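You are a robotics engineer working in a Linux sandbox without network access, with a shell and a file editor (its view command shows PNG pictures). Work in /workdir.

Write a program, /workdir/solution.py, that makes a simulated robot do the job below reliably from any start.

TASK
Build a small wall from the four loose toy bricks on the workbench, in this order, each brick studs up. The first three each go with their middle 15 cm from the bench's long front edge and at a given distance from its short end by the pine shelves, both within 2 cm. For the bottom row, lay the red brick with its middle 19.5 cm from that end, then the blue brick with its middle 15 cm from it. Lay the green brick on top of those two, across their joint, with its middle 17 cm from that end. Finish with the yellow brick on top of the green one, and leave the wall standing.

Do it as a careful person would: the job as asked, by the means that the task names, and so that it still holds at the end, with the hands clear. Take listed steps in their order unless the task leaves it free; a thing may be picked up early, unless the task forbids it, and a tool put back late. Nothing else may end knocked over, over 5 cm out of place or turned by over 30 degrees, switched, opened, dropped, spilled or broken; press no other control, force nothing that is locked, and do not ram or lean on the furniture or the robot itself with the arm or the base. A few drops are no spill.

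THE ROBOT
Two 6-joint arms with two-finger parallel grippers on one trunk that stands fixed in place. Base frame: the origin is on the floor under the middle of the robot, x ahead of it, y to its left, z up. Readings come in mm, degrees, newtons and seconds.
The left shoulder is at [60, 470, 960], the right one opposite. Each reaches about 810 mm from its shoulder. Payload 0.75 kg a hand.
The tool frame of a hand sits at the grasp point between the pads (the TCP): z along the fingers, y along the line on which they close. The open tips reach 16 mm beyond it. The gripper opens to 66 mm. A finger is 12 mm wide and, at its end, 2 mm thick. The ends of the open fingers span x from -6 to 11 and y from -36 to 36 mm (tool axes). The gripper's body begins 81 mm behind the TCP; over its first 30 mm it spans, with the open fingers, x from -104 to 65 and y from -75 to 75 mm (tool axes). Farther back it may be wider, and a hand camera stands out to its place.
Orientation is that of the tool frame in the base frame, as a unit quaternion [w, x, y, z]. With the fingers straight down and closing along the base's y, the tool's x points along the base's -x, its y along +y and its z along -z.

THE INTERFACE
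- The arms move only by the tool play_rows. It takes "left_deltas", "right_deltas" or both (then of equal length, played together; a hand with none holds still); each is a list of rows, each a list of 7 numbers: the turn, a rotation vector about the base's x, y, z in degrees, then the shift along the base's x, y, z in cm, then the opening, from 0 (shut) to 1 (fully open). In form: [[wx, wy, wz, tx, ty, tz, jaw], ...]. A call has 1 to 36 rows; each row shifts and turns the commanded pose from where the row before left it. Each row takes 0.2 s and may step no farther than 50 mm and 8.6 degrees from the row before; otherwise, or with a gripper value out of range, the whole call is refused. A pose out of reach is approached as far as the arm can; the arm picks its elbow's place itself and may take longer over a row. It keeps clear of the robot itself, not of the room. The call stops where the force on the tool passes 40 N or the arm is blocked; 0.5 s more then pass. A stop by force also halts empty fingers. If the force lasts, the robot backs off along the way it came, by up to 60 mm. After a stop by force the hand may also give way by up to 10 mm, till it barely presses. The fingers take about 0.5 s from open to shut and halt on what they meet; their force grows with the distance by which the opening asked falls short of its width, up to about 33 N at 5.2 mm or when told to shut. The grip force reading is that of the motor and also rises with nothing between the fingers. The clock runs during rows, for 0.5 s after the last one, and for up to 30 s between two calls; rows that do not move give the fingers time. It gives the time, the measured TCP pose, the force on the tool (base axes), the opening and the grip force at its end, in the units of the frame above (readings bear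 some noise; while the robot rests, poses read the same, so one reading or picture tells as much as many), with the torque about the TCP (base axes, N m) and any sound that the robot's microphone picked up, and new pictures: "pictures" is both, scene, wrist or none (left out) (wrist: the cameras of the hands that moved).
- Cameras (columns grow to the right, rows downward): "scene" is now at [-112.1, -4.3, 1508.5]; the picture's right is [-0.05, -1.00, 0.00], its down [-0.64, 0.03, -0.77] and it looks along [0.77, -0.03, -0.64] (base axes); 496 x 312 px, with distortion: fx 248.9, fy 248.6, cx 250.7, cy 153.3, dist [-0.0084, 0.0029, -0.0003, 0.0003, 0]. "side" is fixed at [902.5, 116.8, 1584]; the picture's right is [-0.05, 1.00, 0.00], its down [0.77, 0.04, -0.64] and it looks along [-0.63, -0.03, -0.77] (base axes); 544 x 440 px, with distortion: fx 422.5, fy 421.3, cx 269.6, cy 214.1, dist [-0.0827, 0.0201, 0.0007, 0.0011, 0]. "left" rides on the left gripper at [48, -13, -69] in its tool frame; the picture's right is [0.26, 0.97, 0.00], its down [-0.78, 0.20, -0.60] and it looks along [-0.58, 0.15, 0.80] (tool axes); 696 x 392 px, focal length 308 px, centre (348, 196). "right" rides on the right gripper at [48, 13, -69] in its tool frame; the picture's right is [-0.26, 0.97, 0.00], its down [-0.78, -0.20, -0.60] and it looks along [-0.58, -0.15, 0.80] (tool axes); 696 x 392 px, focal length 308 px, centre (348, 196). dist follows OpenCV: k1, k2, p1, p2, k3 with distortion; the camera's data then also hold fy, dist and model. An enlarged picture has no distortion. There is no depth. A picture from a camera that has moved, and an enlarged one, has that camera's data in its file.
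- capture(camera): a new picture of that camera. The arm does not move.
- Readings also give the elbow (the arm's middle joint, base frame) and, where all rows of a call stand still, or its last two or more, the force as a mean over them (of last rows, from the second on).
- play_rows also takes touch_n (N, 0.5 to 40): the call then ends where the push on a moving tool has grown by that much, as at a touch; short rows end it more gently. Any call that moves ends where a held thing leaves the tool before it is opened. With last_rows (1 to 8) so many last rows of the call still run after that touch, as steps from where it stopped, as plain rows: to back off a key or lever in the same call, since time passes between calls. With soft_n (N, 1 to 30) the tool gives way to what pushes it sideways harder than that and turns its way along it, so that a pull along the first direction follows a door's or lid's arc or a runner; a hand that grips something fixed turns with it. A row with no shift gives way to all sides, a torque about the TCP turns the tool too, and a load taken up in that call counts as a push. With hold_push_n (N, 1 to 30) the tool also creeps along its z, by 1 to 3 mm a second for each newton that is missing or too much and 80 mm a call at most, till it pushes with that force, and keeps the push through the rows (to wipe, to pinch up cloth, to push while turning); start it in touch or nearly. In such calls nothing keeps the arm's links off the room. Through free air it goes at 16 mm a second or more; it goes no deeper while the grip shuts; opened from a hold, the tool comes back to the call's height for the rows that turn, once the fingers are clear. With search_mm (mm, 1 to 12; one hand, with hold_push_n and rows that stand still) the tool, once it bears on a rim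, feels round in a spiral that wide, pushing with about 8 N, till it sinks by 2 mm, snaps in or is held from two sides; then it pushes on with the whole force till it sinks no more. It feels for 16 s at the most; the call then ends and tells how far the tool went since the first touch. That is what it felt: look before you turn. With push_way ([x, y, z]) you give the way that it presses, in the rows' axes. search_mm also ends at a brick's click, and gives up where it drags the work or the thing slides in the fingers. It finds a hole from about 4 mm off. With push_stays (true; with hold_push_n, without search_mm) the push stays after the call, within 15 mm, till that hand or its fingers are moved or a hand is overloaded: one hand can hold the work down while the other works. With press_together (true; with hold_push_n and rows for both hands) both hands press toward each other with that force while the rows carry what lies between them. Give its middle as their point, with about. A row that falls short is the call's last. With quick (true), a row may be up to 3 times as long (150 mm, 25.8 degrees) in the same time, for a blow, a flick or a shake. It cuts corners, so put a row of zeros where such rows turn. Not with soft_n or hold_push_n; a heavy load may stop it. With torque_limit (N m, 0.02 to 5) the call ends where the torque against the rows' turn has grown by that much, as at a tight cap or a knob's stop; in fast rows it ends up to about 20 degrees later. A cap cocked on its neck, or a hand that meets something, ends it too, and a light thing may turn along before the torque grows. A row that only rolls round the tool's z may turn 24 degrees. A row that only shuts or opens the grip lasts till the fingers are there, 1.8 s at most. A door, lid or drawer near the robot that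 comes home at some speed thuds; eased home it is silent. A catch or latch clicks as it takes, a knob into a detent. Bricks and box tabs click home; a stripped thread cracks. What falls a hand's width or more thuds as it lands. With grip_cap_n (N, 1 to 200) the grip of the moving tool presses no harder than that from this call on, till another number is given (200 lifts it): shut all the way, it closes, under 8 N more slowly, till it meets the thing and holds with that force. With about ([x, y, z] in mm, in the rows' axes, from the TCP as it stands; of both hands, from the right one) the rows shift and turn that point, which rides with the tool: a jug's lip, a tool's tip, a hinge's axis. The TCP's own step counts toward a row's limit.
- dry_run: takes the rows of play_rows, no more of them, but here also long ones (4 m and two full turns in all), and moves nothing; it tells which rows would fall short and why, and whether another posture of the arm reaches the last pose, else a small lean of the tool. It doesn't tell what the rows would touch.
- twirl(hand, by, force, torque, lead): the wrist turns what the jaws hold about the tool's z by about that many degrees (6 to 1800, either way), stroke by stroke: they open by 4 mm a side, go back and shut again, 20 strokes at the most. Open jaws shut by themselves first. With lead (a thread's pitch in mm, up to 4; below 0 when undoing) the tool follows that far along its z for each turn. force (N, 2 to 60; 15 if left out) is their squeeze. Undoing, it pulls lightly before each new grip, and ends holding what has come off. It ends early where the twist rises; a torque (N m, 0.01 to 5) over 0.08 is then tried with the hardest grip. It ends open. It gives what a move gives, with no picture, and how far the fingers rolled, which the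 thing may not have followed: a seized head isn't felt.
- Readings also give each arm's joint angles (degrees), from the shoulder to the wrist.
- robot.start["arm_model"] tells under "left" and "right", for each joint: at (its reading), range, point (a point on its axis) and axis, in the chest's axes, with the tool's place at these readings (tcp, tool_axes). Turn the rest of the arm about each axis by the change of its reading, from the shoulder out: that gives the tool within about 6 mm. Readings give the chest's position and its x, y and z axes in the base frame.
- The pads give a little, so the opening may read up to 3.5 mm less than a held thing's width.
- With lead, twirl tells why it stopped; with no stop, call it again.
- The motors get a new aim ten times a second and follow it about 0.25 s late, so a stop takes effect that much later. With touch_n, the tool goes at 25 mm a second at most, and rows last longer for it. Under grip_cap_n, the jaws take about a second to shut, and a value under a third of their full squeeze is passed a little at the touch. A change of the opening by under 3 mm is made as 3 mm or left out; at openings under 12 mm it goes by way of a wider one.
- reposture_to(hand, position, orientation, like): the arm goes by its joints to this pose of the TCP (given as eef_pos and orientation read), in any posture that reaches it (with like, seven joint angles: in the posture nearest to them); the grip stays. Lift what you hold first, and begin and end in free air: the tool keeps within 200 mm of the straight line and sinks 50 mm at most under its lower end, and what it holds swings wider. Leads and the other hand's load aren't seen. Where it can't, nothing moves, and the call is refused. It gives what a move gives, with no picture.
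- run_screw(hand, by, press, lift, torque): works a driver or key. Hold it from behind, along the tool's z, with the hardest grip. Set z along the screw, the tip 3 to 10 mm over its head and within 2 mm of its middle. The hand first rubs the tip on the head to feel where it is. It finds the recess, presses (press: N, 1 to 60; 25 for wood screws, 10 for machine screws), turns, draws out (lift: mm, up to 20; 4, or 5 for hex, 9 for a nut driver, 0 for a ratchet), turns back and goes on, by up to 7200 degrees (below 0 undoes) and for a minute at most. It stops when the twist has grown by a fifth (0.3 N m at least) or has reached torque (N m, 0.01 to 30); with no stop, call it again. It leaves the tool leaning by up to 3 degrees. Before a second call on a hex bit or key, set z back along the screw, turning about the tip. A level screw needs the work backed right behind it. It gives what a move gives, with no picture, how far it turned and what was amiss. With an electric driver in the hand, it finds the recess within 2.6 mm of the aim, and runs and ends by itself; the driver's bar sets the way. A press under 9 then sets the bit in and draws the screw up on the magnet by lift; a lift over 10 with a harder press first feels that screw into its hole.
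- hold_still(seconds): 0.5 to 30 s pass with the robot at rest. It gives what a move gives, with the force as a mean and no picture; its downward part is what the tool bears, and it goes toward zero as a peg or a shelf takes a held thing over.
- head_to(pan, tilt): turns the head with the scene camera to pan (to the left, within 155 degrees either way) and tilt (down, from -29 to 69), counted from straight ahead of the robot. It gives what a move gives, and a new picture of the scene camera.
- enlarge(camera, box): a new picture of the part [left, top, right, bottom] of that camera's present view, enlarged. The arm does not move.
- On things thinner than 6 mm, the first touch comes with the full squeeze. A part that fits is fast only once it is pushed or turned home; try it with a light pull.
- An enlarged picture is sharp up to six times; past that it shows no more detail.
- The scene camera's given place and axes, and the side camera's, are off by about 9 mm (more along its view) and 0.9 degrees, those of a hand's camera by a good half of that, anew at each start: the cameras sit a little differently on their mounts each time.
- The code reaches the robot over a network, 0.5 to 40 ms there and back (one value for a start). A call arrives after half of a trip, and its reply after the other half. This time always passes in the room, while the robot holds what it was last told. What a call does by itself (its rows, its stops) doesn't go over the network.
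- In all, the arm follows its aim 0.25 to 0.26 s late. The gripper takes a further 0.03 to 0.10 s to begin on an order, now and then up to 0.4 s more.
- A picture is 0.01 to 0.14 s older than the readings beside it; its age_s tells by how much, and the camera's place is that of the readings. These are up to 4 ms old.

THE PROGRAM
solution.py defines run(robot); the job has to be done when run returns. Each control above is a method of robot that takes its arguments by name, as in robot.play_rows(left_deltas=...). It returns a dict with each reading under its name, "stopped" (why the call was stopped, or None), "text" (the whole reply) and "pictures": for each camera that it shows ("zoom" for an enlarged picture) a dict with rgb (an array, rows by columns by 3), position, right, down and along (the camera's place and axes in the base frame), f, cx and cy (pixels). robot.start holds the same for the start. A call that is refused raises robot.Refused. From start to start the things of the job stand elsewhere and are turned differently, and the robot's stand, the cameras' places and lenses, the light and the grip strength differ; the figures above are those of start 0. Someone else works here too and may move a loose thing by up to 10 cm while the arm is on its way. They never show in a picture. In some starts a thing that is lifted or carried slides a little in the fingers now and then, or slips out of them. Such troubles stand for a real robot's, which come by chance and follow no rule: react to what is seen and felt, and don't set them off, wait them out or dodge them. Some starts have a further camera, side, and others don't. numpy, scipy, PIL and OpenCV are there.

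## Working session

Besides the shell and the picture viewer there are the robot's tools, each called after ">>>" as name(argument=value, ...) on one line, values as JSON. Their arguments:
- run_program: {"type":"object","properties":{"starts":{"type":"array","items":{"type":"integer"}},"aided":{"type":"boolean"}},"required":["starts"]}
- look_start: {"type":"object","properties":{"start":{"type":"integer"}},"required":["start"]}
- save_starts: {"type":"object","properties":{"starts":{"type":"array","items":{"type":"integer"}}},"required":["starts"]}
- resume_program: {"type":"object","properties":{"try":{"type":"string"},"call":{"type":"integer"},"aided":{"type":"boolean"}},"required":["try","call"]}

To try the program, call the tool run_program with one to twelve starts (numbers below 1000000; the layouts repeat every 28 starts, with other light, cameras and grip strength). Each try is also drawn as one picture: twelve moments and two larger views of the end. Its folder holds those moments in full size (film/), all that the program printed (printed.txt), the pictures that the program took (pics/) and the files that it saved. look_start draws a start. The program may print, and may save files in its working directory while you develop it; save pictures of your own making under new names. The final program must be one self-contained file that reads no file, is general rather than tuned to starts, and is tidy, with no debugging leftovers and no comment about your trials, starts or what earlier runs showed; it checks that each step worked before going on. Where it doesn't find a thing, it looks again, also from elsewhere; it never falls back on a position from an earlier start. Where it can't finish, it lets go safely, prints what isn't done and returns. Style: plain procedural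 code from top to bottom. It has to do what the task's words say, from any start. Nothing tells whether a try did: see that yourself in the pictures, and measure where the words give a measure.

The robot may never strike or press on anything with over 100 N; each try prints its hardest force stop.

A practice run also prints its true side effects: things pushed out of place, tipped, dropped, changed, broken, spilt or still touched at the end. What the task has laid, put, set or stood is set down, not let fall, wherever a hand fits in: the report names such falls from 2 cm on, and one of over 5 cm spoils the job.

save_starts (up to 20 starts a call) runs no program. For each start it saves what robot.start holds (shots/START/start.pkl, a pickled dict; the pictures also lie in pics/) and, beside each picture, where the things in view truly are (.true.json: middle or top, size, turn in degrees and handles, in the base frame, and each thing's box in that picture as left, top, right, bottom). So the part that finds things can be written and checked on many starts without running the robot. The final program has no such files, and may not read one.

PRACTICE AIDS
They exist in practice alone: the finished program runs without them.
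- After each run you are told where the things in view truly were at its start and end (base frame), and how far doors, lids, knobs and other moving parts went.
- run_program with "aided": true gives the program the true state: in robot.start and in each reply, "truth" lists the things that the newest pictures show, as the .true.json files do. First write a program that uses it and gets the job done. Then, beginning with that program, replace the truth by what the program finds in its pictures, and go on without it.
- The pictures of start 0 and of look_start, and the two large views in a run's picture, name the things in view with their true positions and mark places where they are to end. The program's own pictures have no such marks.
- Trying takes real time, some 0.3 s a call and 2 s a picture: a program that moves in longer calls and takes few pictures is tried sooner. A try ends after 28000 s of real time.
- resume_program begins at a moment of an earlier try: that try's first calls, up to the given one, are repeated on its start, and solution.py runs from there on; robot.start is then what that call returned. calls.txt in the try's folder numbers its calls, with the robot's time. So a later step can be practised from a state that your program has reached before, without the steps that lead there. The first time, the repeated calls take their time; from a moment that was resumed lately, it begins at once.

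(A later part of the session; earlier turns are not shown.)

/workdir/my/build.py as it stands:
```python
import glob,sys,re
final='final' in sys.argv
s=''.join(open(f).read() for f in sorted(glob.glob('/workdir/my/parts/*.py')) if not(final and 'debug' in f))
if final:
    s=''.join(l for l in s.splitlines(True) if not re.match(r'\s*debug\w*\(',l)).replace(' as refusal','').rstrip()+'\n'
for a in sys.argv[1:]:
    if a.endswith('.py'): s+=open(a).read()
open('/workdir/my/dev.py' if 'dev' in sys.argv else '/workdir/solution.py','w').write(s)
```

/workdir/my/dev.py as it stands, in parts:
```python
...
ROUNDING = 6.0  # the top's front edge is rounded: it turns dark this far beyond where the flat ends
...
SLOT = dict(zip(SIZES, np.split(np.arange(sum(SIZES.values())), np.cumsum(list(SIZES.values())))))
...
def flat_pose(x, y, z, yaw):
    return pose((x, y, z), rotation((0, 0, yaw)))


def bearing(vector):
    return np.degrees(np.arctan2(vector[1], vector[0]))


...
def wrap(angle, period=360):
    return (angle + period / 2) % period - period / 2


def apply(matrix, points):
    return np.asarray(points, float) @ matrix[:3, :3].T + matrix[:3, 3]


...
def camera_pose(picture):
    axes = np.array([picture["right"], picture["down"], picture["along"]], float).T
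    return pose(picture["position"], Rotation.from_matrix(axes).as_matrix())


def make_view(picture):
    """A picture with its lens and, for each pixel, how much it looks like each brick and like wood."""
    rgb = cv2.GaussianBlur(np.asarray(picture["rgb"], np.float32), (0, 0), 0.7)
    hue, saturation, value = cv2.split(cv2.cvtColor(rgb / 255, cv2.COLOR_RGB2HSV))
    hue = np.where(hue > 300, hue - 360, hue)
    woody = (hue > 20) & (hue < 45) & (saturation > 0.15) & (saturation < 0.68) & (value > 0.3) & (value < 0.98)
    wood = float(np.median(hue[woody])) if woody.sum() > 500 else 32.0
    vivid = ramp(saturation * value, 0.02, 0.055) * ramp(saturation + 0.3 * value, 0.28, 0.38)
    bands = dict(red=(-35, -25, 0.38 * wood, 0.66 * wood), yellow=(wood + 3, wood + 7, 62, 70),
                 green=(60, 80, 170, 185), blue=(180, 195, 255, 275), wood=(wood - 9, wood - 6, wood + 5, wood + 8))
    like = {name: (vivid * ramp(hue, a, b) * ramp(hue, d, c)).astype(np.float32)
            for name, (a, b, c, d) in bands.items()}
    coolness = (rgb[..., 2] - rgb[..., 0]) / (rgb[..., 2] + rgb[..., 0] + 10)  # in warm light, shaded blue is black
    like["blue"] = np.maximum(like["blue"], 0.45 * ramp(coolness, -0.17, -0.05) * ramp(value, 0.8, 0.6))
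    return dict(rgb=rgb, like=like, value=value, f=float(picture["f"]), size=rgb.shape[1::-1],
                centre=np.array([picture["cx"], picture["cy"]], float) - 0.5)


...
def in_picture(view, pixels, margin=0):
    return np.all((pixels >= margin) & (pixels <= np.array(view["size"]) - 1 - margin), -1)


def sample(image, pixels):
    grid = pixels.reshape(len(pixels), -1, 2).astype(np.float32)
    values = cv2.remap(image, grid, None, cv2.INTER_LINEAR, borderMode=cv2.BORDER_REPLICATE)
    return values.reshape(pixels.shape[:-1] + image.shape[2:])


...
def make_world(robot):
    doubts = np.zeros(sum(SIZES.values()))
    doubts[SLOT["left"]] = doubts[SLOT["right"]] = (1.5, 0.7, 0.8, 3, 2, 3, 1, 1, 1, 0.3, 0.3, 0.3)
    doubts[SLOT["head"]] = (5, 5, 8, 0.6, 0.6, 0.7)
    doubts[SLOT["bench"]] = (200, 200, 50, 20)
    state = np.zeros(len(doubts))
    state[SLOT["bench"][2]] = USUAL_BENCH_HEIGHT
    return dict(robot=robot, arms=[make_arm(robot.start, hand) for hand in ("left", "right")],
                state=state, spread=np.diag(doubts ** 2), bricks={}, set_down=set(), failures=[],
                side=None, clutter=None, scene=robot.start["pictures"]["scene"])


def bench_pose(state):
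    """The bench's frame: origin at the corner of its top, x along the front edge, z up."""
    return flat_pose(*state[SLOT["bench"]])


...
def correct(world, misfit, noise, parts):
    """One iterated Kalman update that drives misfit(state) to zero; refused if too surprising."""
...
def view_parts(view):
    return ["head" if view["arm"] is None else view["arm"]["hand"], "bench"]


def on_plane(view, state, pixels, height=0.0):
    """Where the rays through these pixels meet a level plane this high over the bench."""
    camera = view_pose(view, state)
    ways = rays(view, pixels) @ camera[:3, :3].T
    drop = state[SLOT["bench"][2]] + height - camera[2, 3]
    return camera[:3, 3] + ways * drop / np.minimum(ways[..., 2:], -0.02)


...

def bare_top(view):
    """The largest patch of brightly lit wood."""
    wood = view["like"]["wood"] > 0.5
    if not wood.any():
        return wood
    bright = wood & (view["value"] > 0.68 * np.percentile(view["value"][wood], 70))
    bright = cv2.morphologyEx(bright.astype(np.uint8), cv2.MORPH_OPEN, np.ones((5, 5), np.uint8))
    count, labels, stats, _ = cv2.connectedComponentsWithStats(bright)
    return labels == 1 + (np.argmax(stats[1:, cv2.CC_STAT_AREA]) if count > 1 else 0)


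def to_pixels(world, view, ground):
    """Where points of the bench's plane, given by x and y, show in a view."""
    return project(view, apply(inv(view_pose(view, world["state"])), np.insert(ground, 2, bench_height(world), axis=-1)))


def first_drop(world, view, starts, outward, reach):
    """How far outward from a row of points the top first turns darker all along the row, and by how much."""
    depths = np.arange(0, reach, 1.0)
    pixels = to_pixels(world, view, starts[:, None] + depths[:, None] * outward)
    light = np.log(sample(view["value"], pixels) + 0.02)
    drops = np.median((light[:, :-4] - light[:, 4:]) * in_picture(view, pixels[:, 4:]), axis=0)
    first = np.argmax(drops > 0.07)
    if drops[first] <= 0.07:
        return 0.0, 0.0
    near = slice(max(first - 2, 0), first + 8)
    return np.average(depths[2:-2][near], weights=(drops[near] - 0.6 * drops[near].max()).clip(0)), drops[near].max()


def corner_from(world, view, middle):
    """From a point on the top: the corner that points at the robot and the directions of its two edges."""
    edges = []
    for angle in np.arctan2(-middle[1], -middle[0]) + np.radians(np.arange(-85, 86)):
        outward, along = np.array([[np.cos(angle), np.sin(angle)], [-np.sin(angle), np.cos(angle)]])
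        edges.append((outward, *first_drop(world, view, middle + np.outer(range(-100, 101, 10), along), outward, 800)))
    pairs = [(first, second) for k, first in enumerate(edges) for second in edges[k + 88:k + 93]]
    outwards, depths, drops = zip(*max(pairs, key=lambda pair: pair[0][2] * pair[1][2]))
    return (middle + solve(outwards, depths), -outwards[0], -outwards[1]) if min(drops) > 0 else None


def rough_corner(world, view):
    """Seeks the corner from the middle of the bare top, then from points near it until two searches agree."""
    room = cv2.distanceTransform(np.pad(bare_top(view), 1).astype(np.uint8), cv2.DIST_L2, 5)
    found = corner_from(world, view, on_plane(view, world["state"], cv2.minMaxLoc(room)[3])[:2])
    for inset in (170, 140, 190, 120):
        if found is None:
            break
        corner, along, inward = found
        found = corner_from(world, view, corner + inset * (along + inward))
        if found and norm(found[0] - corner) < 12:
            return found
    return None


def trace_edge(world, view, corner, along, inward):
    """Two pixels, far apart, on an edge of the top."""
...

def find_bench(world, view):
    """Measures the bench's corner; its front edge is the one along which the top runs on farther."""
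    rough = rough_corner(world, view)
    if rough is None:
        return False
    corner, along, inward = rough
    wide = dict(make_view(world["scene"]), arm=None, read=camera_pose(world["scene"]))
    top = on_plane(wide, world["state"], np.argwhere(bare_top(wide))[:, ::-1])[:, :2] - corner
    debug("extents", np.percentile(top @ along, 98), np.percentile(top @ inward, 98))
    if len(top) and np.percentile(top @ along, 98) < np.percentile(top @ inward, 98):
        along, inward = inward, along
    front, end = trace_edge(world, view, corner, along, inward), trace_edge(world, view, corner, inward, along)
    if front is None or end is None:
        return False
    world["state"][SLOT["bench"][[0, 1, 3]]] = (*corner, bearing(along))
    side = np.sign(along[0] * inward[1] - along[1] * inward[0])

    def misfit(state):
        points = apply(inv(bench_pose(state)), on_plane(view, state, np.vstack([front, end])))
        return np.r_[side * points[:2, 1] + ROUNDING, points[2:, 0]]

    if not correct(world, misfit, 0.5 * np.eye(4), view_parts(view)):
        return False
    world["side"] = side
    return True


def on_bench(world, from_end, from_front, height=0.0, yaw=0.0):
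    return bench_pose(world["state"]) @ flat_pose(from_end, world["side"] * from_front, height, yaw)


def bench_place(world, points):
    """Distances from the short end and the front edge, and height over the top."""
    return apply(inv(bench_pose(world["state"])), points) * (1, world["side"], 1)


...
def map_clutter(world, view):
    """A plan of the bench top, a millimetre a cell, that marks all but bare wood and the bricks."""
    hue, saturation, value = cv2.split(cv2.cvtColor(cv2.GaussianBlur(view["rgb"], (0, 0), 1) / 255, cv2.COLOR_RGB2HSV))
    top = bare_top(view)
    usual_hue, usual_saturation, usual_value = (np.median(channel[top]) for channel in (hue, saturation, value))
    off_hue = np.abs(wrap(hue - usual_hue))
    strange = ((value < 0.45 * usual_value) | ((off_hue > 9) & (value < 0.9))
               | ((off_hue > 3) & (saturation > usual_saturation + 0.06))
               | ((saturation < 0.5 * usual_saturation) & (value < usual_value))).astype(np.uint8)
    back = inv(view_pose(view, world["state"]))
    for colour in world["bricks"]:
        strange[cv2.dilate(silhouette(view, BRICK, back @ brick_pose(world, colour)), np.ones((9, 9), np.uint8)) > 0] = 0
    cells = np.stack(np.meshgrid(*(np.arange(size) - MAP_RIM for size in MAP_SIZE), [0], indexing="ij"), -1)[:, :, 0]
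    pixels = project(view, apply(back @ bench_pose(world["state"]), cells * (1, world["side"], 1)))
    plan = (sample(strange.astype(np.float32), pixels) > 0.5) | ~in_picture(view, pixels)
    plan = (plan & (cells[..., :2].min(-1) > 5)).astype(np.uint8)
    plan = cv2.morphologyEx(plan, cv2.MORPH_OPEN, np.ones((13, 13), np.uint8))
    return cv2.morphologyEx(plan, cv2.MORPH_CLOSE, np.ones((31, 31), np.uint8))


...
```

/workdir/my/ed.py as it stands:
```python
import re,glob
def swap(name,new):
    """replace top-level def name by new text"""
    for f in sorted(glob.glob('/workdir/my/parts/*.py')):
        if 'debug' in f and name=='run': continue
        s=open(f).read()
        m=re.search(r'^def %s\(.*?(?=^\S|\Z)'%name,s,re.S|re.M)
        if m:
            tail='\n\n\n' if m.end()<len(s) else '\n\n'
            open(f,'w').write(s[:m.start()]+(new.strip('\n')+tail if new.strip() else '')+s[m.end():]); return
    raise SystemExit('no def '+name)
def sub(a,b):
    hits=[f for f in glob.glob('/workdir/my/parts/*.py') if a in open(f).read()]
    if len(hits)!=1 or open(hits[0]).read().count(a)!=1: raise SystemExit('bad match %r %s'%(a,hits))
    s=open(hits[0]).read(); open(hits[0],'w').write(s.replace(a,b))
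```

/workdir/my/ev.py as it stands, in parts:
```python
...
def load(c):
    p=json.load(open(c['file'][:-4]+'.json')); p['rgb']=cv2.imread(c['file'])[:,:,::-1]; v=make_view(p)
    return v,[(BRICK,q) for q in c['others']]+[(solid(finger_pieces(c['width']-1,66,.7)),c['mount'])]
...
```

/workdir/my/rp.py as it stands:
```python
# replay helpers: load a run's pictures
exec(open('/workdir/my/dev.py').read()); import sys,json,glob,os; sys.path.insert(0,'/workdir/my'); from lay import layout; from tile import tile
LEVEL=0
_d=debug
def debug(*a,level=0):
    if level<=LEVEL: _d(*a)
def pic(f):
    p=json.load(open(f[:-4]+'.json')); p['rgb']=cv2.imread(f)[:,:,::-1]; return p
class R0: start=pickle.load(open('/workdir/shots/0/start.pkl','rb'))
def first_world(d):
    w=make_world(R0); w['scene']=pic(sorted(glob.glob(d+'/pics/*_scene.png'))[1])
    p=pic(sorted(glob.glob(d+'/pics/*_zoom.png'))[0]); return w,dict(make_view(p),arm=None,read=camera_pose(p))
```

```bash
cd /workdir && sed -n 200,238p runs/026_start67/dbg.txt | grep -v -E 'fit|surprise|view' | cut -c1-230
```

```text
1 105.3   pick 0 [-0.7 -0.4 -0.1 -0.   0.1  0.2]
3 107.8      J [47.74, 48.94, 52.18, -28.69, 69.76, 79.5] off [0.12, 0.68, 0.34, 0.29, 0.22, -0.08] lag [[-0.15, 0.44, -0.02, -0.15, -0.32, -0.32], [0.2, 2.65, 0.81, 0.37, 0.3, 0.25]]
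0 107.8   gripped 38.8
3 109.3      J [48.02, 48.54, 51.47, -28.2, 71.15, 78.9] off [-0.09, 3.01, 0.59, 0.14, -0.13, 0.12] lag [[-0.15, 0.44, -0.02, -0.15, -0.32, -0.32], [0.2, 2.65, 0.81, 0.37, 0.3, 0.25]]
1 109.3    grip change [-0.2 -0.7  0.3  0.2  0.3 -0.2] width 38.8
3 118.1      J [46.52, 43.96, 60.07, 30.21, 62.85, -66.5] off [-0.16, 0.4, 0.78, -0.09, -0.12, -0.06] lag [[-0.15, 0.43, -0.02, -0.15, -0.25, -0.32], [0.2, 2.71, 0.81, 0.37, 0.3, 0.25]]
1 118.1    grip change [-0.  -0.2 -0.1  0.2  0.1 -0. ] width 38.8
1 118.1   lay [ 3.6  5.2 -3.7  0.4  0.  -0. ]
3 119.9      J [46.45, 45.65, 57.88, 30.41, 62.96, -66.4] off [-0.21, 0.56, 0.64, -0.18, 0.22, 0.23] lag [[-0.15, 0.42, -0.02, -0.13, -0.25, -0.32], [0.2, 2.73, 0.81, 0.37, 0.3, 0.14]]
1 119.9    settle [-1.3  0.   0.5  0.   0.1  0.1] [ -9.8 -11.9   1.9]
3 122.3      J [46.67, 45.66, 57.85, 30.2, 62.73, -66.3] off [0.01, 0.61, 0.56, -0.41, -0.01, 0.33] lag [[-0.15, 0.47, -0.02, -0.13, -0.25, -0.32], [0.2, 2.73, 0.76, 0.37, 0.3, 0.14]]
1 122.3    settle [-0.5 -1.4  0.5  0.   0.4  0.1] [-14.1 -16.   -1.2]
1 122.3    grip change [ 0.   0.1  0.   0.1 -0.1  0.2] width 38.8
1 122.3   lay [-0.5 -1.3  0.5  0.1  0.3 -0.1]
3 123.9      J [46.61, 45.64, 58.41, 30.5, 62.09, -66.7] off [0.19, 1.61, 0.05, -0.2, -0.02, -0.03] lag [[-0.15, 0.52, -0.02, -0.13, -0.25, -0.32], [0.2, 2.73, 0.69, 0.37, 0.3, 0.14]]
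1 123.9    down 1.5 gap 1.2 [15.5 14.8  3. ]
3 125.2      J [46.58, 45.66, 58.41, 30.59, 62.18, -66.4] off [-0.01, 0.39, -0.07, -0.17, -0.25, -0.06] lag [[-0.15, 0.52, -0.02, -0.13, -0.25, -0.32], [0.2, 2.73, 0.69, 0.37, 0.3, 0.14]]
1 125.2    down -0.5 gap 1.1 [13.3 11.6  7.3]
0 125.2   down at [80.5 70.8  1.1] 0
```

```bash
cd /workdir && python3 - <<'E'
import sys; sys.path.insert(0,'my')
from ed import *
swap('bare_top','''
def bare_top(view, region):
    """The largest patch, within a region of the picture, that has the colour of the region's brighter part."""
    hue, saturation, value = cv2.split(cv2.cvtColor(view["rgb"] / 255, cv2.COLOR_RGB2HSV))
    bright = region & (value > 0.68 * np.percentile(value[region], 85))
    alike = (np.abs(wrap(hue - np.median(hue[bright]))) < 9) & (saturation > 0.6 * np.median(saturation[bright]))
    top = cv2.morphologyEx((bright & alike).astype(np.uint8), cv2.MORPH_OPEN, np.ones((5, 5), np.uint8))
    count, labels, stats, _ = cv2.connectedComponentsWithStats(top)
    return labels == 1 + (np.argmax(stats[1:, cv2.CC_STAT_AREA]) if count > 1 else 0)


def ground_of(world, view):
    """For each pixel of a view, the point of the bench's plane that it shows."""
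    return on_plane(view, world["state"], np.dstack(np.meshgrid(*map(np.arange, view["size"]))))
''')
sub('''    room = cv2.distanceTransform(np.pad(bare_top(view), 1).astype(np.uint8), cv2.DIST_L2, 5)
''','''    ground = ground_of(world, view)
    in_reach = np.all([norm(ground - arm["shoulder"], axis=2) < arm["links"].sum() for arm in world["arms"]], axis=0)
    if not in_reach.any():
        return None
    room = cv2.distanceTransform(np.pad(bare_top(view, in_reach), 1).astype(np.uint8), cv2.DIST_L2, 5)
''')
swap('find_bench','''
def find_bench(world, view):
    """Measures the corner where the front edge, on the left, meets the short end by the shelves."""
    rough = rough_corner(world, view)
    if rough is None:
        return False
    corner, along, inward = rough
    front, end = trace_edge(world, view, corner, along, inward), trace_edge(world, view, corner, inward, along)
    if front is None or end is None:
        return False
    world["state"][SLOT["bench"][[0, 1, 3]]] = (*corner, bearing(along))

    def misfit(state):
        points = apply(inv(bench_pose(state)), on_plane(view, state, np.vstack([front, end])))
        return np.r_[points[:2, 1] - ROUNDING, points[2:, 0]]

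    return correct(world, misfit, 0.5 * np.eye(4), view_parts(view))
''')
sub('''return (middle + solve(outwards, depths), -outwards[0], -outwards[1]) if''','''return (middle + solve(outwards, depths), -outwards[1], -outwards[0]) if''')
sub('''the corner that points at the robot and the directions of its two edges."""''','''the corner that points at the robot and the directions of its left and right edges."""''')
sub('flat_pose(from_end, world["side"] * from_front, height, yaw)','flat_pose(from_end, -from_front, height, yaw)')
sub('points) * (1, world["side"], 1)','points) * (1, -1, 1)')
sub('cells * (1, world["side"], 1)','cells * (1, -1, 1)')
sub('side=None, clutter=None','clutter=None')
sub('''    top = bare_top(view)
''','''    places = bench_place(world, ground_of(world, view))[..., :2]
    top = bare_top(view, np.all((places > 0) & (places < (450, 300)), axis=2))
''')
E
grep -n '"wood"\|wood=' my/parts/*.py; grep -n 'side"' my/parts/*.py my/*.py | head; cat my/mkcases.py my/ev.py; python3 -c "
import pickle;w=pickle.load(open('runs/026_start67/'+sorted(f for f in __import__('os').listdir('runs/026_start67') if f.endswith('pkl'))[0],'rb'));print(w['arms'][0]['links'])"
```

```text
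my/parts/20_vision.py:18:                 green=(60, 80, 170, 185), blue=(180, 195, 255, 275), wood=(wood - 9, wood - 6, wood + 5, wood + 8))
my/dev.py:724:    world["side"] = side
my/dev.py:729:    return bench_pose(world["state"]) @ flat_pose(from_end, world["side"] * from_front, height, yaw)
my/dev.py:734:    return apply(inv(bench_pose(world["state"])), points) * (1, world["side"], 1)
my/dev.py:754:    pixels = project(view, apply(back @ bench_pose(world["state"]), cells * (1, world["side"], 1)))
my/dev_old.py:685:    world["side"] = side
my/dev_old.py:690:    return bench_pose(world["state"]) @ flat_pose(from_end, world["side"] * from_front, height, yaw)
my/dev_old.py:695:    return apply(inv(bench_pose(world["state"])), points) * (1, world["side"], 1)
my/dev_old.py:715:    pixels = project(view, apply(back @ bench_pose(world["state"]), cells * (1, world["side"], 1)))
my/good_021.py:722:    world["side"] = side
my/good_021.py:727:    return bench_pose(world["state"]) @ flat_pose(from_end, world["side"] * from_front, height, yaw)
exec(open('my/rp.py').read())
import re
def cases_of(d):
    raw=sorted(glob.glob(d+'/pics/*_left.png')+glob.glob(d+'/pics/*_right.png'))
    small=lambda f: cv2.resize(cv2.imread(f),(87,49),interpolation=cv2.INTER_AREA).astype(np.float32)
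    S=np.array([small(f) for f in raw]); ws={int(f[-7:-4]):pickle.load(open(f,'rb')) for f in sorted(glob.glob(d+'/w*.pkl'))}
    out=[]; pend=[]; moved=set(); last=-1
    for line in open(d+'/dbg.txt'):
        m=re.search(r'fit (sight|held) (\w+) (.*)',line)
        if m: pend.append(m.groups())
        if ' survey ' in line: moved=set()
        m=re.search(r'   view (\d+)',line)
        if not m: continue
        n=int(m.group(1)); P,pend=pend,[]; f=d+'/v%03d.jpg'%n
        if cv2.imread(f).shape[:2]!=(392,696) or not [k for k in ws if k>n] or not [k for k in ws if k<n]: continue
        e=np.abs(S-small(f)).mean((1,2,3)); e[:last+1]=99; k=int(np.argmin(e))
        if e[k]>3: continue
        last=k; hand='left' if 'left' in raw[k] else 'right'; w0=ws[max(k for k in ws if k<n)]; w1=ws[min(k for k in ws if k>n)]
        arm=dict([a for a in w1['arms'] if a['hand']==hand][0]); p=json.load(open(raw[k][:-4]+'.json'))
        arm['joints']=inverse(arm,camera_pose(p)@make_arm(R0.start,hand)['given_mount'],arm['joints'])
        if arm['joints'] is None: continue
        held=[c for t,c,_ in P if t=='held']; moved|=set(held); back=inv(tool_pose(arm,w1['state'])@inv(arm['mount']))
        poses={}
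        for t,c,_ in P:
            if t=='held': poses[c]=arm['mount']@arm['grip']; continue
            same=c in w0['bricks'] and c in w1['bricks'] and np.allclose(w0['bricks'][c],w1['bricks'][c])
            w=w1 if (same or c in moved) else w0
            if c in w['bricks']: poses[c]=back@brick_pose(w,c)
        # finger opening from the picture
        v=cv2.imread(raw[k]).max(2)/255.; vv=dict(f=p['f'],centre=np.array([p['cx'],p['cy']])-.5,size=(696,392)); dark=cv2.GaussianBlur(ramp(v/np.percentile(v,75),.6,.4).astype(np.float32),(0,0),1); sc=[]
        for o in range(0,67):
            pts,nr,ol=FP.setdefault((d,hand,o),None) or FP.__setitem__((d,hand,o),edge_points(vv,solid(finger_pieces(o,30)),arm['mount'])) or FP[(d,hand,o)]
            px=project(vv,apply(arm['mount'],pts[ol])); sc.append((sample(dark,px-3*nr[ol])-sample(dark,px+3*nr[ol])).mean())
        width=int(np.argmax(sc))
        for t,c,res in P:
            if c not in poses: continue
            others=[(BRICK,q) for o,q in poses.items() if o!=c]+[(solid(finger_pieces(width-1,66,.7)),arm['mount'])]
            if edge_points(vv,BRICK,poses[c],others)[2].sum()<22: continue
            out.append(dict(file=raw[k],n=n,colour=c,held=t=='held',guess=poses[c],others=[q for o,q in poses.items() if o!=c],width=width,mount=arm['mount'],old=res,up=back[:3,2]))
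    return out
FP={}
if __name__=='__main__':
    from multiprocessing import Pool
    ds=sys.argv[2:]; R=Pool().map(cases_of,ds)
    for d,r in zip(ds,R): print(d[5:],len(r),sum(c['held'] for c in r),sum(c['old']=='None' for c in r),end=' | ')
    pickle.dump(sum(R,[]),open(sys.argv[1],'wb'))
exec(open(__import__('sys').argv[1]).read()); import sys
def debug(*a,**k): pass
C=pickle.load(open(sys.argv[2] if len(sys.argv)>2 else 'my/cases.pkl','rb'))
import json
def load(c):
    p=json.load(open(c['file'][:-4]+'.json')); p['rgb']=cv2.imread(c['file'])[:,:,::-1]; v=make_view(p)
    return v,[(BRICK,q) for q in c['others']]+[(solid(finger_pieces(c['width']-1,66,.7)),c['mount'])]
def held_old(v,c,grip,others):
    fit=None; up=inv(c['mount'])[:3,:3]@c['up']
    for turn in [(0,0,0)]+[a*np.array([0,1,0]) for a in (12,-12,25,-25,40,-40)]+[a*up for a in (15,-15)]:
        fit=best_fit([fit,search_brick(v,c['colour'],[c['mount']@pose(TIP,rotation(turn))@pose(-TIP)@grip],(3,3,3,8,8,8),others)])
    return fit
def held(v,c,grip,others):
    if 'fit_held' in globals(): return fit_held(v,c['colour'],c['mount'],grip,others)
    return held_old(v,c,grip,others)
def sight(v,c,g,others):
    D=(4,4,2,2,2,4)
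    return track_brick(v,c['colour'],g,D,others) if 'track_brick' in globals() else best_fit([search_brick(v,c['colour'],[g],D,others)])
def dev(a,b): return np.abs(apply(a,brick_points(14))-apply(b,brick_points(14))).max() if a is not None and b is not None else np.nan
def one(i):
    c=C[i]; v,others=load(c); rng=np.random.default_rng(i); P=lambda f: f and f['pose']; neg=None
    if c['held']:
        grip=inv(c['mount'])@c['guess']; f=held(v,c,grip,others)
        g=pose(TIP+rng.normal(0,2.5,3)*(1,0,1),rotation((0,rng.normal(0,12),0)))@pose(-TIP)@grip; f2=held(v,c,g,others)
    else:
        f=sight(v,c,c['guess'],others); f2=sight(v,c,nudged(f['pose'] if f else c['guess'],rng.normal(0,1,6)*(2.5,2.5,.7,.5,.5,3)),others)
        a=rng.uniform(0,7); neg=sight(v,c,nudged(c['guess'],np.r_[rng.uniform(45,80)*np.array([np.cos(a),np.sin(a)]),0,0,0,0]),others)
    return dict(f=f,d=dev(P(f),c['guess']),f2=f2,d2=dev(P(f),P(f2)),neg=neg)
if __name__=='__main__':
    from multiprocessing import Pool
    cv2.setNumThreads(1)
    I=[i for i,c in enumerate(C) if c['held'] or c['old']=='None' or i%3==0]
    R=dict(zip(I,Pool().map(one,I,8))); pickle.dump(R,open('my/ev.pkl','wb'))
    for h in (True,False):
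      for col in COLOURS:
        r=[R[i] for i in I if C[i]['held']==h and C[i]['colour']==col]; d=np.array([x['d'] for x in r]); d2=np.array([x['d2'] for x in r])
        print('held' if h else 'lying',col,len(r),'lost',np.isnan(d).sum(),'lost2',sum(x['f2'] is None for x in r),'dev',np.nanpercentile(d,[50,90,100]),'dev2',np.nanpercentile(d2,[50,90,100]),'>3:',(d2>3).sum(),'share',np.percentile([x['f']['share']*100 for x in r if x['f']],[2,10,50]).round(),'tint',np.percentile([x['f'].get('tint',0)*100 for x in r if x['f']],[0,5,50]).round(),'false',sum(x['neg'] is not None for x in r))
[305.86738957 300.03274821 199.71374515]
```

>>> save_starts(starts=[1000,1001,1002,1003,1004,1005,1006,1007,1008,1009,1010,1011,1012,1013,1014,1015,1016,1017,1018,1019])

```text
shots/1000: start.pkl, pics/000_scene.true.json, pics/000_right.true.json, pics/000_left.true.json, pics/000_side.true.json
shots/1001: start.pkl, pics/000_scene.true.json, pics/000_right.true.json, pics/000_left.true.json, pics/000_side.true.json
shots/1002: start.pkl, pics/000_scene.true.json, pics/000_right.true.json, pics/000_left.true.json, pics/000_side.true.json
shots/1003: start.pkl, pics/000_scene.true.json, pics/000_right.true.json, pics/000_left.true.json, pics/000_side.true.json
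shots/1004: start.pkl, pics/000_scene.true.json, pics/000_right.true.json, pics/000_left.true.json, pics/000_side.true.json
shots/1005: start.pkl, pics/000_scene.true.json, pics/000_right.true.json, pics/000_left.true.json, pics/000_side.true.json
shots/1006: start.pkl, pics/000_scene.true.json, pics/000_right.true.json, pics/000_left.true.json, pics/000_side.true.json
shots/1007: start.pkl, pics/000_scene.true.json, pics/000_right.true.json, pics/000_left.true.json, pics/000_side.true.json
shots/1008: start.pkl, pics/000_scene.true.json, pics/000_right.true.json, pics/000_left.true.json, pics/000_side.true.json
shots/1009: start.pkl, pics/000_scene.true.json, pics/000_right.true.json, pics/000_left.true.json, pics/000_side.true.json
shots/1010: start.pkl, pics/000_scene.true.json, pics/000_right.true.json, pics/000_left.true.json, pics/000_side.true.json
shots/1011: start.pkl, pics/000_scene.true.json, pics/000_right.true.json, pics/000_left.true.json, pics/000_side.true.json
shots/1012: start.pkl, pics/000_scene.true.json, pics/000_right.true.json, pics/000_left.true.json, pics/000_side.true.json
shots/1013: start.pkl, pics/000_scene.true.json, pics/000_right.true.json, pics/000_left.true.json, pics/000_side.true.json
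shots/1014: start.pkl, pics/000_scene.true.json, pics/000_right.true.json, pics/000_left.true.json, pics/000_side.true.json
shots/1015: start.pkl, pics/000_scene.true.json, pics/000_right.true.json, pics/000_left.true.json, pics/000_side.true.json
shots/1016: start.pkl, pics/000_scene.true.json, pics/000_right.true.json, pics/000_left.true.json, pics/000_side.true.json
shots/1017: start.pkl, pics/000_scene.true.json, pics/000_right.true.json, pics/000_left.true.json, pics/000_side.true.json
shots/1018: start.pkl, pics/000_scene.true.json, pics/000_right.true.json, pics/000_left.true.json, pics/000_side.true.json
shots/1019: start.pkl, pics/000_scene.true.json, pics/000_right.true.json, pics/000_left.true.json, pics/000_side.true.json
```

```bash
cd /workdir && python3 - <<'E'
import sys; sys.path.insert(0,'my')
from ed import *
sub('''                 green=(60, 80, 170, 185), blue=(180, 195, 255, 275), wood=(wood - 9, wood - 6, wood + 5, wood + 8))''','''                 green=(60, 80, 170, 185), blue=(180, 195, 255, 275))''')
sub('how much it looks like each brick and like wood.','how much it looks like each brick rather than like wood.')
E
cp my/dev.py my/dev_old.py; python3 my/build.py dev; cat my/rp.py; ls runs | sed 's/_.*//' | uniq -c | tr '\n' ' '; ls shots | wc -l; nproc
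```

```text
# replay helpers: load a run's pictures
exec(open('/workdir/my/dev.py').read()); import sys,json,glob,os; sys.path.insert(0,'/workdir/my'); from lay import layout; from tile import tile
LEVEL=0
_d=debug
def debug(*a,level=0):
    if level<=LEVEL: _d(*a)
def pic(f):
    p=json.load(open(f[:-4]+'.json')); p['rgb']=cv2.imread(f)[:,:,::-1]; return p
class R0: start=pickle.load(open('/workdir/shots/0/start.pkl','rb'))
def first_world(d):
    w=make_world(R0); w['scene']=pic(sorted(glob.glob(d+'/pics/*_scene.png'))[1])
    p=pic(sorted(glob.glob(d+'/pics/*_zoom.png'))[0]); return w,dict(make_view(p),arm=None,read=camera_pose(p))
      1 003       1 004       1 005       6 006       1 007       6 008       1 009       4 010       1 011       1 012       1 013       1 014       1 015       1 016       6 017       2 018       1 019       1 020      10 021       4 022       1 023       1 024       9 025       1 026 60
2
```

```bash
cd /workdir && cat my/lay.py; cat > my/t_bench.py <<'E'
exec(open('my/rp.py').read())
import importlib.util
def aug(rgb,rng,k):
    if k==0: return rgb
    x=(rgb/255.)**2.2*np.exp(rng.normal(0,.3))*np.exp(rng.normal(0,.1,3))
    x=cv2.GaussianBlur(np.clip(x,0,1)**(1/2.2),(0,0),rng.uniform(.3,1.0))*255+rng.normal(0,rng.uniform(0,4),rgb.shape)
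    return np.clip(x,0,255).astype(np.uint8)
ds={int(d.split('start')[1]):d for d in sorted(glob.glob('runs/0*')) if d>='runs/008' and len(glob.glob(d+'/pics/*_zoom.png'))>2 and len(glob.glob(d+'/pics/*_scene.png'))>1}
def one(a):
    s,d,k=a
    w=make_world(R0); z=sorted(glob.glob(d+'/pics/*_zoom.png')); V=[]
    for f in z[:2]:
        p=pic(f); p['rgb']=aug(p['rgb'],np.random.default_rng(s*10+k),k); V.append(dict(make_view(p),arm=None,read=camera_pose(p)))
    ok=find_bench(w,V[0])
    return s,k,ok,w['state'][SLOT['bench']],map_clutter(w,V[1]) if ok else None
from multiprocessing import Pool
cv2.setNumThreads(1)
R=Pool(2).map(one,[(s,d,k) for s,d in ds.items() for k in range(4)])
for s in ds:
    r=[x for x in R if x[0]==s]
    print(s,r[0][3][[0,1,3]],[round(float(np.abs(x[3]-r[0][3]).max()),1) if x[2] else None for x in r],[int(x[4][150:600,150:380].mean()*100) if x[2] else None for x in r])
ims=[cv2.resize(x[4][130:650,130:550]*255,None,fx=.3,fy=.3) for x in R if x[1]==0 and x[2]]
while len(ims)%10: ims.append(ims[0]*0)
cv2.imwrite('my/t1.png',np.vstack([np.hstack(ims[i:i+10]) for i in range(0,len(ims),10)]))
E
time python3 my/t_bench.py
```

```text
import pickle,json,glob,numpy as np
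def layout(i):
    i%=28
    th={}
    for f in sorted(glob.glob(f'/workdir/shots/{i}/pics/*.true.json'),reverse=True):
        for t in json.load(open(f))['things']:
            if 'centre' in t: th.setdefault((t['name'],tuple(t['centre'])),t)
    B=[t for t in th.values() if t['name']=='building block']
    bat=[t for t in th.values() if t['name'].startswith('batten')][0]
    d=np.round((np.array(bat['centre'][:2])-[548,-131])/35.355)*35.355
    return np.array([268.7,56.6])+d,B
if __name__=='__main__':
  for i in range(28):
    c,B=layout(i); U=np.array([1,1])/2**.5;V=np.array([1,-1])/2**.5
    g=c+172*U+150*V
    s='%2d g L%d R%d |'%(i,np.hypot(*(g-[60,470])),np.hypot(*(g-[60,-470])))
    for t in B:
        p=np.array(t['centre'][:2]); l=p-[60,470]; r=p-[60,-470]
        s+=' u%3d v%3d y%3d L%d R%d |'%((p-c)@U,(p-c)@V,(t['yaw']-45+90)%180-90,np.hypot(*l),np.hypot(*r))
    print(s)
0 [272.7  57.   45.2] [0.0, 0.9, 0.5, 0.1] [5, 4, 4, 4]
1 [316.7  19.   45.6] [0.0, 0.3, None, 0.0] [6, 6, None, 5]
10 [326.7  -1.5  44.8] [0.0, 1.4, None, None] [6, 6, None, None]
16 [353.6   3.2  45.3] [0.0, 0.1, 0.5, 0.8] [5, 4, 4, 5]
22 [379.7  26.1  44.8] [0.0, None, 2.1, 1.8] [5, None, 5, 5]
8 [285.9  74.3  45.3] [0.0, 0.4, 0.4, 0.3] [4, 4, 4, 4]
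20 [303.2  26.4  45. ] [0.0, 0.3, 0.4, 0.1] [3, 3, 3, 4]
42 [333.8  52.3  44.4] [0.0, 0.0, 0.1, 0.2] [6, 6, 6, 6]
45 [303.5  37.5  44.6] [0.0, 0.1, 0.1, 0.1] [5, 5, 5, 5]
46 [339.4  65.1  44.6] [0.0, 0.5, 0.1, 0.2] [5, 5, 5, 5]
48 [315.1  17.5  45.3] [0.0, 2.1, 0.3, None] [4, 5, 4, None]
51 [303.2  32.4  44.7] [0.0, 0.2, 0.2, 0.1] [5, 5, 5, 5]
54 [311.8  10.2  44.8] [0.0, 0.9, 0.8, 1.1] [4, 4, 4, 5]
56 [284.8  75.6  44.4] [0.0, 0.4, 0.1, 0.4] [4, 4, 5, 4]
57 [306.7  17.   44. ] [0.0, 1.1, None, 0.1] [6, 7, None, 6]
58 [304.4  30.6  45.5] [0.0, 0.2, 0.6, 0.2] [5, 5, 5, 5]
59 [263.1  75.1  45.9] [0.0, 0.2, 0.2, 0.4] [5, 6, 5, 6]
60 [306.8  32.8  44.1] [0.0, 0.2, 0.3, 1.0] [6, 6, 7, 6]
61 [314.   19.   44.8] [0.0, 0.1, 0.6, 0.4] [5, 5, 5, 5]
62 [297.9  19.   45.1] [0.0, 1.0, 0.3, 0.6] [6, 6, 6, 6]
63 [305.7  96.3  45.1] [0.0, 0.4, 1.1, 0.2] [8, 8, 8, 8]
64 [281.2  57.5  45.5] [0.0, 0.0, 0.3, 0.1] [5, 5, 5, 5]
65 [308.1  26.2  45. ] [0.0, 1.1, 0.4, 0.4] [5, 5, 5, 5]
12 [278.1  62.7  43.9] [0.0, 0.7, 1.8, 0.3] [6, 5, 6, 5]
13 [302.9  29.7  44.7] [0.0, 0.0, 0.3, 0.6] [5, 5, 5, 5]
3 [279.1  63.3  46.1] [0.0, 0.1, 0.3, 0.3] [5, 5, 5, 5]
7 [302.9  81.3  45. ] [0.0, 0.1, 1.1, 0.2] [8, 8, 8, 8]
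66 [344.6   3.4  44.9] [0.0, 0.3, 0.5, 0.2] [6, 6, 6, 7]
67 [295.   16.8  44.9] [0.0, 0.7, 0.9, 0.6] [4, 4, 4, 4]
68 [277.8  83.2  45.4] [0.0, 0.7, 0.2, 0.7] [5, 5, 5, 5]
69 [304.5  11.1  43.6] [0.0, 1.0, 1.1, 1.5] [4, 5, 5, 5]
70 [343.   53.1  45. ] [0.0, 1.1, 0.5, 0.9] [6, 6, 5, 6]
71 [274.5  53.4  44.7] [0.0, 0.0, 0.6, 0.2] [6, 6, 6, 6]
72 [330.   -5.   44.9] [0.0, 0.2, 0.5, 0.1] [5, 5, 5, 5]
73 [311.9  17.4  44. ] [0.0, 0.8, 0.1, 0.3] [5, 5, 5, 5]
74 [333.5  52.1  44.3] [0.0, 0.1, 0.2, 0.2] [5, 5, 5, 5]
real	1m10.447s
user	2m8.757s
sys	0m2.623s
```

```bash
cd /workdir && cat > my/t_b2.py <<'E'
src=open('my/t_bench.py').read(); exec(src[:src.index('def one')])
ims=[]
for s,k in [(1,2),(10,2),(10,3),(22,1),(48,3),(57,2)]:
    w=make_world(R0); f=sorted(glob.glob(ds[s]+'/pics/*_zoom.png'))[0]
    p=pic(f); p['rgb']=aug(p['rgb'],np.random.default_rng(s*10+k),k); v=dict(make_view(p),arm=None,read=camera_pose(p))
    im=p['rgb'][:,:,::-1].copy()
    _c=corner_from
    def corner_from(w,v,m):
        r=_c(w,v,m); print('  ',m,r and r[0]); 
        cv2.circle(im,tuple(to_pixels(w,v,m).astype(int).tolist()),3,(0,0,255))
        if r:
            for a in r[1:]: cv2.line(im,*[tuple(x.tolist()) for x in to_pixels(w,v,np.array([r[0],r[0]+300*a])).astype(int)],(255,0,0))
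        return r
    r=rough_corner(w,v); corner_from=_c
    print(s,k,r and (trace_edge(w,v,*r) is not None, trace_edge(w,v,r[0],r[2],r[1]) is not None)); ims.append(im)
cv2.imwrite('my/t1.png',np.vstack([np.hstack(ims[:3]),np.hstack(ims[3:])]))
E
python3 my/t_b2.py
```

```text
   [495.9 -37.8] [313.1  25.1]
   [555.6  25.7] [252.5  92.4]
   [446.9  84.5] [311.2  23.1]
   [579.9  26.4] [252.7  93.5]
   [419.3  86.6] [311.3  23.2]
1 2 None
   [404.   10.4] [321.5   3.4]
   [562.    1.2] [255.9  87. ]
   [449.9  73.8] [322.5   2.5]
   [593.6   1.7] [ 45.4 147.6]
   [210.1 107. ] None
10 2 None
   [403.8  12.1] [322.4   2.1]
   [564.9   3. ] [255.6  85.8]
   [449.7  73.3] [321.7   2. ]
   [590.4   3.2] [255.6  86.5]
   [422.   75.7] [322.3   2.8]
10 3 None
   [437.   41.9] [371.9  30.3]
   [614.4  30.2] [300.3 114.6]
   [494.5 103.8] [371.   30.6]
   [639.7  29.9] [300.9 116.3]
   [467.3 106.6] [371.   30.7]
22 1 None
   [389.9  30.8] [ 186.6 -348.7]
   [ 361.  -177.2] None
48 3 None
   [485.  -44.9] [301.6  20.4]
   [539.9  17.1] [ 173.2 -177.7]
   [ 364.2 -141.1] [87.2  0.1]
   [350.8 -14.5] [213.8 111.3]
   [386.4 113.2] [292.3  27.8]
57 2 None
```

View /workdir/my/t1.png

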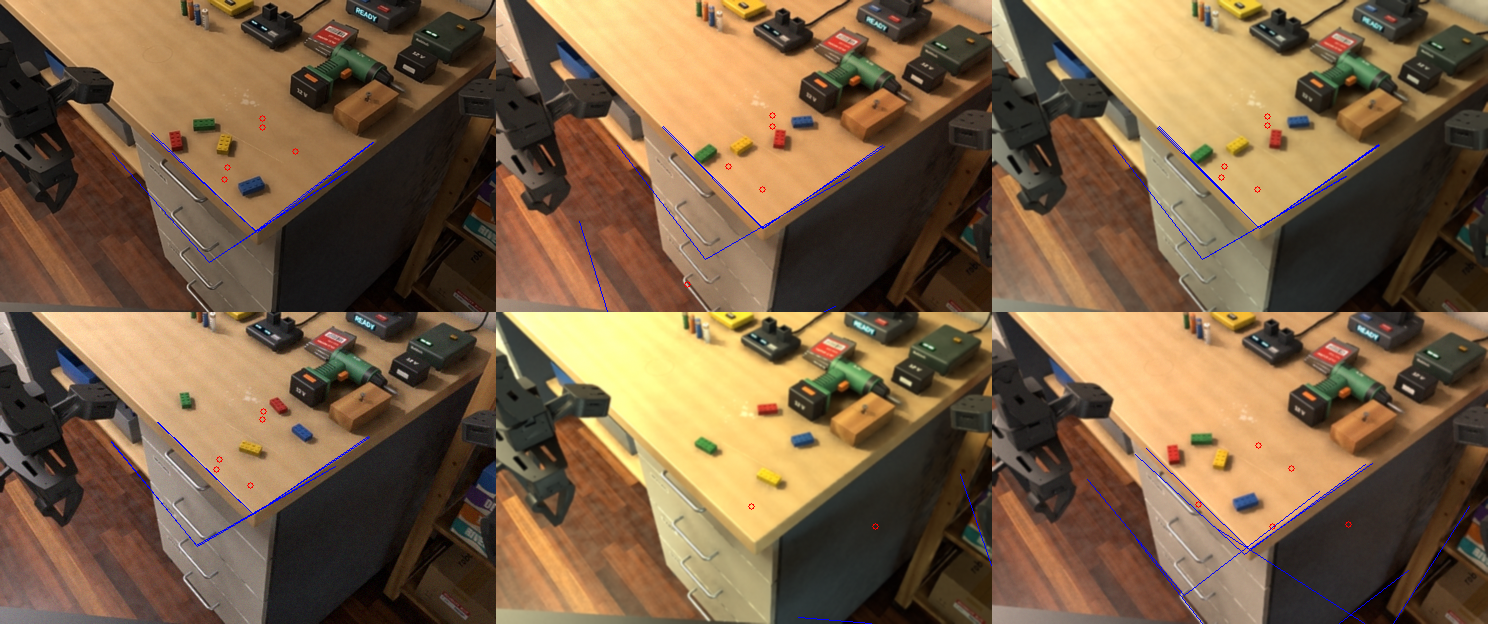

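```bash
cd /workdir && python3 - <<'E'
import sys; sys.path.insert(0,'my')
from ed import *
swap('first_drop','''
def first_drop(world, view, starts, outward, reach):
    """How far outward from a row of points the top first turns darker, and by how much it does all along the row."""
    depths = np.arange(0, reach, 1.0)
    pixels = to_pixels(world, view, starts[:, None] + depths[:, None] * outward)
    light = np.log(sample(view["rgb"], pixels)[..., :2].mean(2) + 5)
    level = np.median(light, axis=0)
    first = np.argmax(level[:-8] - level[8:] > 0.11)
    near = slice(max(first - 2, 0), first + 12)
    drops = np.median((light[:, :-4] - light[:, 4:]) * in_picture(view, pixels[:, 4:]), axis=0)[near]
    if drops.max() < 0.05:
        return 0.0, 0.0
    return np.average(depths[2:-2][near], weights=(drops - 0.6 * drops.max()).clip(0)), drops.max()
''')
E
python3 my/build.py dev; sed -i 's/^    print(s,r\[0\]\[3\].*/    print(s,r[0][3][[0,1,3]],[round(float(np.abs(x[3]-r[0][3]).max())) if x[2] else None for x in r[1:]],end=" | ")/' my/t_bench.py; python3 my/t_bench.py
```

```text
0 [273.   56.9  45.2] [0, 0, 0] | 1 [317.2  19.1  45.6] [1, 1, 0] | 10 [0. 0. 0.] [None, None, None] | 16 [353.7   3.2  45.3] [0, 0, 1] | 22 [379.8  26.1  44.8] [1, 2, 2] | 8 [286.1  74.3  45.3] [0, 1, 0] | 20 [303.6  26.5  45. ] [2, 1, 0] | 42 [333.9  52.4  44.4] [0, 0, 0] | 45 [303.7  37.5  44.6] [0, 0, 0] | 46 [339.7  65.1  44.6] [0, 0, 1] | 48 [315.1  17.5  45.3] [1, 0, 1] | 51 [303.4  32.4  44.7] [0, 0, 0] | 54 [312.   10.2  44.8] [1, 1, 1] | 56 [0. 0. 0.] [282, 285, 286] | 57 [306.9  17.   44. ] [1, 2, 0] | 58 [304.6  30.6  45.5] [1, 0, 0] | 59 [263.1  75.1  45.9] [0, 0, 0] | 60 [307.2  32.8  44.1] [1, 0, 1] | 61 [314.2  19.   44.8] [0, 0, 1] | 62 [297.8  19.   45.1] [1, 0, 0] | 63 [305.8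  96.2  45.1] [1, 1, 0] | 64 [281.4  57.5  45.5] [0, 0, 0] | 65 [308.5  26.2  45. ] [1, 1, 1] | 12 [278.   62.8  43.9] [1, 1, 0] | 13 [303.1  29.7  44.7] [0, 1, 1] | 3 [278.9  63.3  46.1] [0, 0, 0] | 7 [302.8  81.3  45. ] [0, 0, 0] | 66 [0. 0. 0.] [None, None, None] | 67 [295.   16.7  44.9] [2, 1, 1] | 68 [277.5  83.2  45.4] [1, 0, 1] | 69 [304.6  11.2  43.6] [0, 1, 1] | 70 [343.1  53.1  45. ] [1, 1, 0] | 71 [274.6  53.5  44.7] [0, 1, 1] | 72 [330.1  -5.   44.9] [0, 0, 0] | 73 [312.1  17.4  44. ] [1, 0, 0] | 74 [333.6  52.1  44.3] [0, 0, 1] | 
```

```bash
cd /workdir && sed -i 's/for s,k in .*/for s,k in [(10,0),(56,0),(66,0)]:/; s/^cv2.imwrite.*/cv2.imwrite("my\/t1.png",np.hstack(ims))/' my/t_b2.py; python3 my/t_b2.py
```

```text
   [416.6  -1. ] [321.9   2.6]
   [562.3   2. ] [429.3 109.8]
   [625.6 112.2] [429.9 108.8]
10 0 (True, False)
   [428.6 153.2] None
56 0 None
   [429.2  17.1] [345.5   6.9]
   [585.9   8.1] [462.1 123.7]
   [661.8 121.3] [457.4 120.4]
66 0 (True, False)
```

View /workdir/my/t1.png

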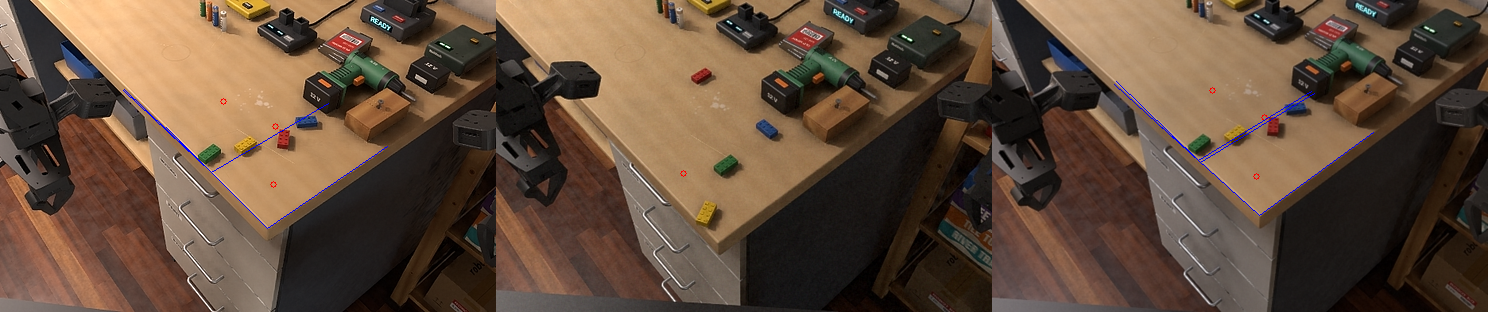

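```bash
cd /workdir && cat > my/t_b3.py <<'E'
src=open('my/t_bench.py').read(); exec(src[:src.index('def one')])
old=open('my/dev_old.py').read(); exec(old[old.index('def first_drop'):old.index('def corner_from')])
P=[]
for s in ds:
    w=make_world(R0); f=sorted(glob.glob(ds[s]+'/pics/*_zoom.png'))[0]
    p=pic(f); v=dict(make_view(p),arm=None,read=camera_pose(p)); assert find_bench(w,v)
    d=np.arange(50,-50,-1.); sp=np.arange(40,330,3.)
    g=np.stack(np.meshgrid(sp,d,indexing='ij'),-1); r=[]
    for q in (g,g[...,::-1]):
        pts=apply(bench_pose(w['state']),np.insert(q*(1,-1),2,0,axis=-1))[...,:2]
        r.append(np.median(np.log(sample(v['rgb'],to_pixels(w,v,pts))+5),0))
    P.append(r)
P=np.array(P); np.save('my/prof.npy',P); P-=P[:,:,30:31]
im=np.full((2*300,3*400,3),255,np.uint8)
for e in range(2):
  for c in range(3):
    for k in range(0,8): cv2.line(im,(c*400,e*300+50+k*30),(c*400+399,e*300+50+k*30),(220,220,220))
    for i,p in enumerate(P): cv2.polylines(im,[np.c_[c*400+np.arange(100)*4,e*300+np.clip(50-300*p[e,:,c],0,299)].astype(np.int32)],False,tuple(np.random.default_rng(i).integers(0,200,3).tolist()))
cv2.imwrite('my/t1.png',im)
E
python3 my/t_b3.py
```

```text
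(no output)
```

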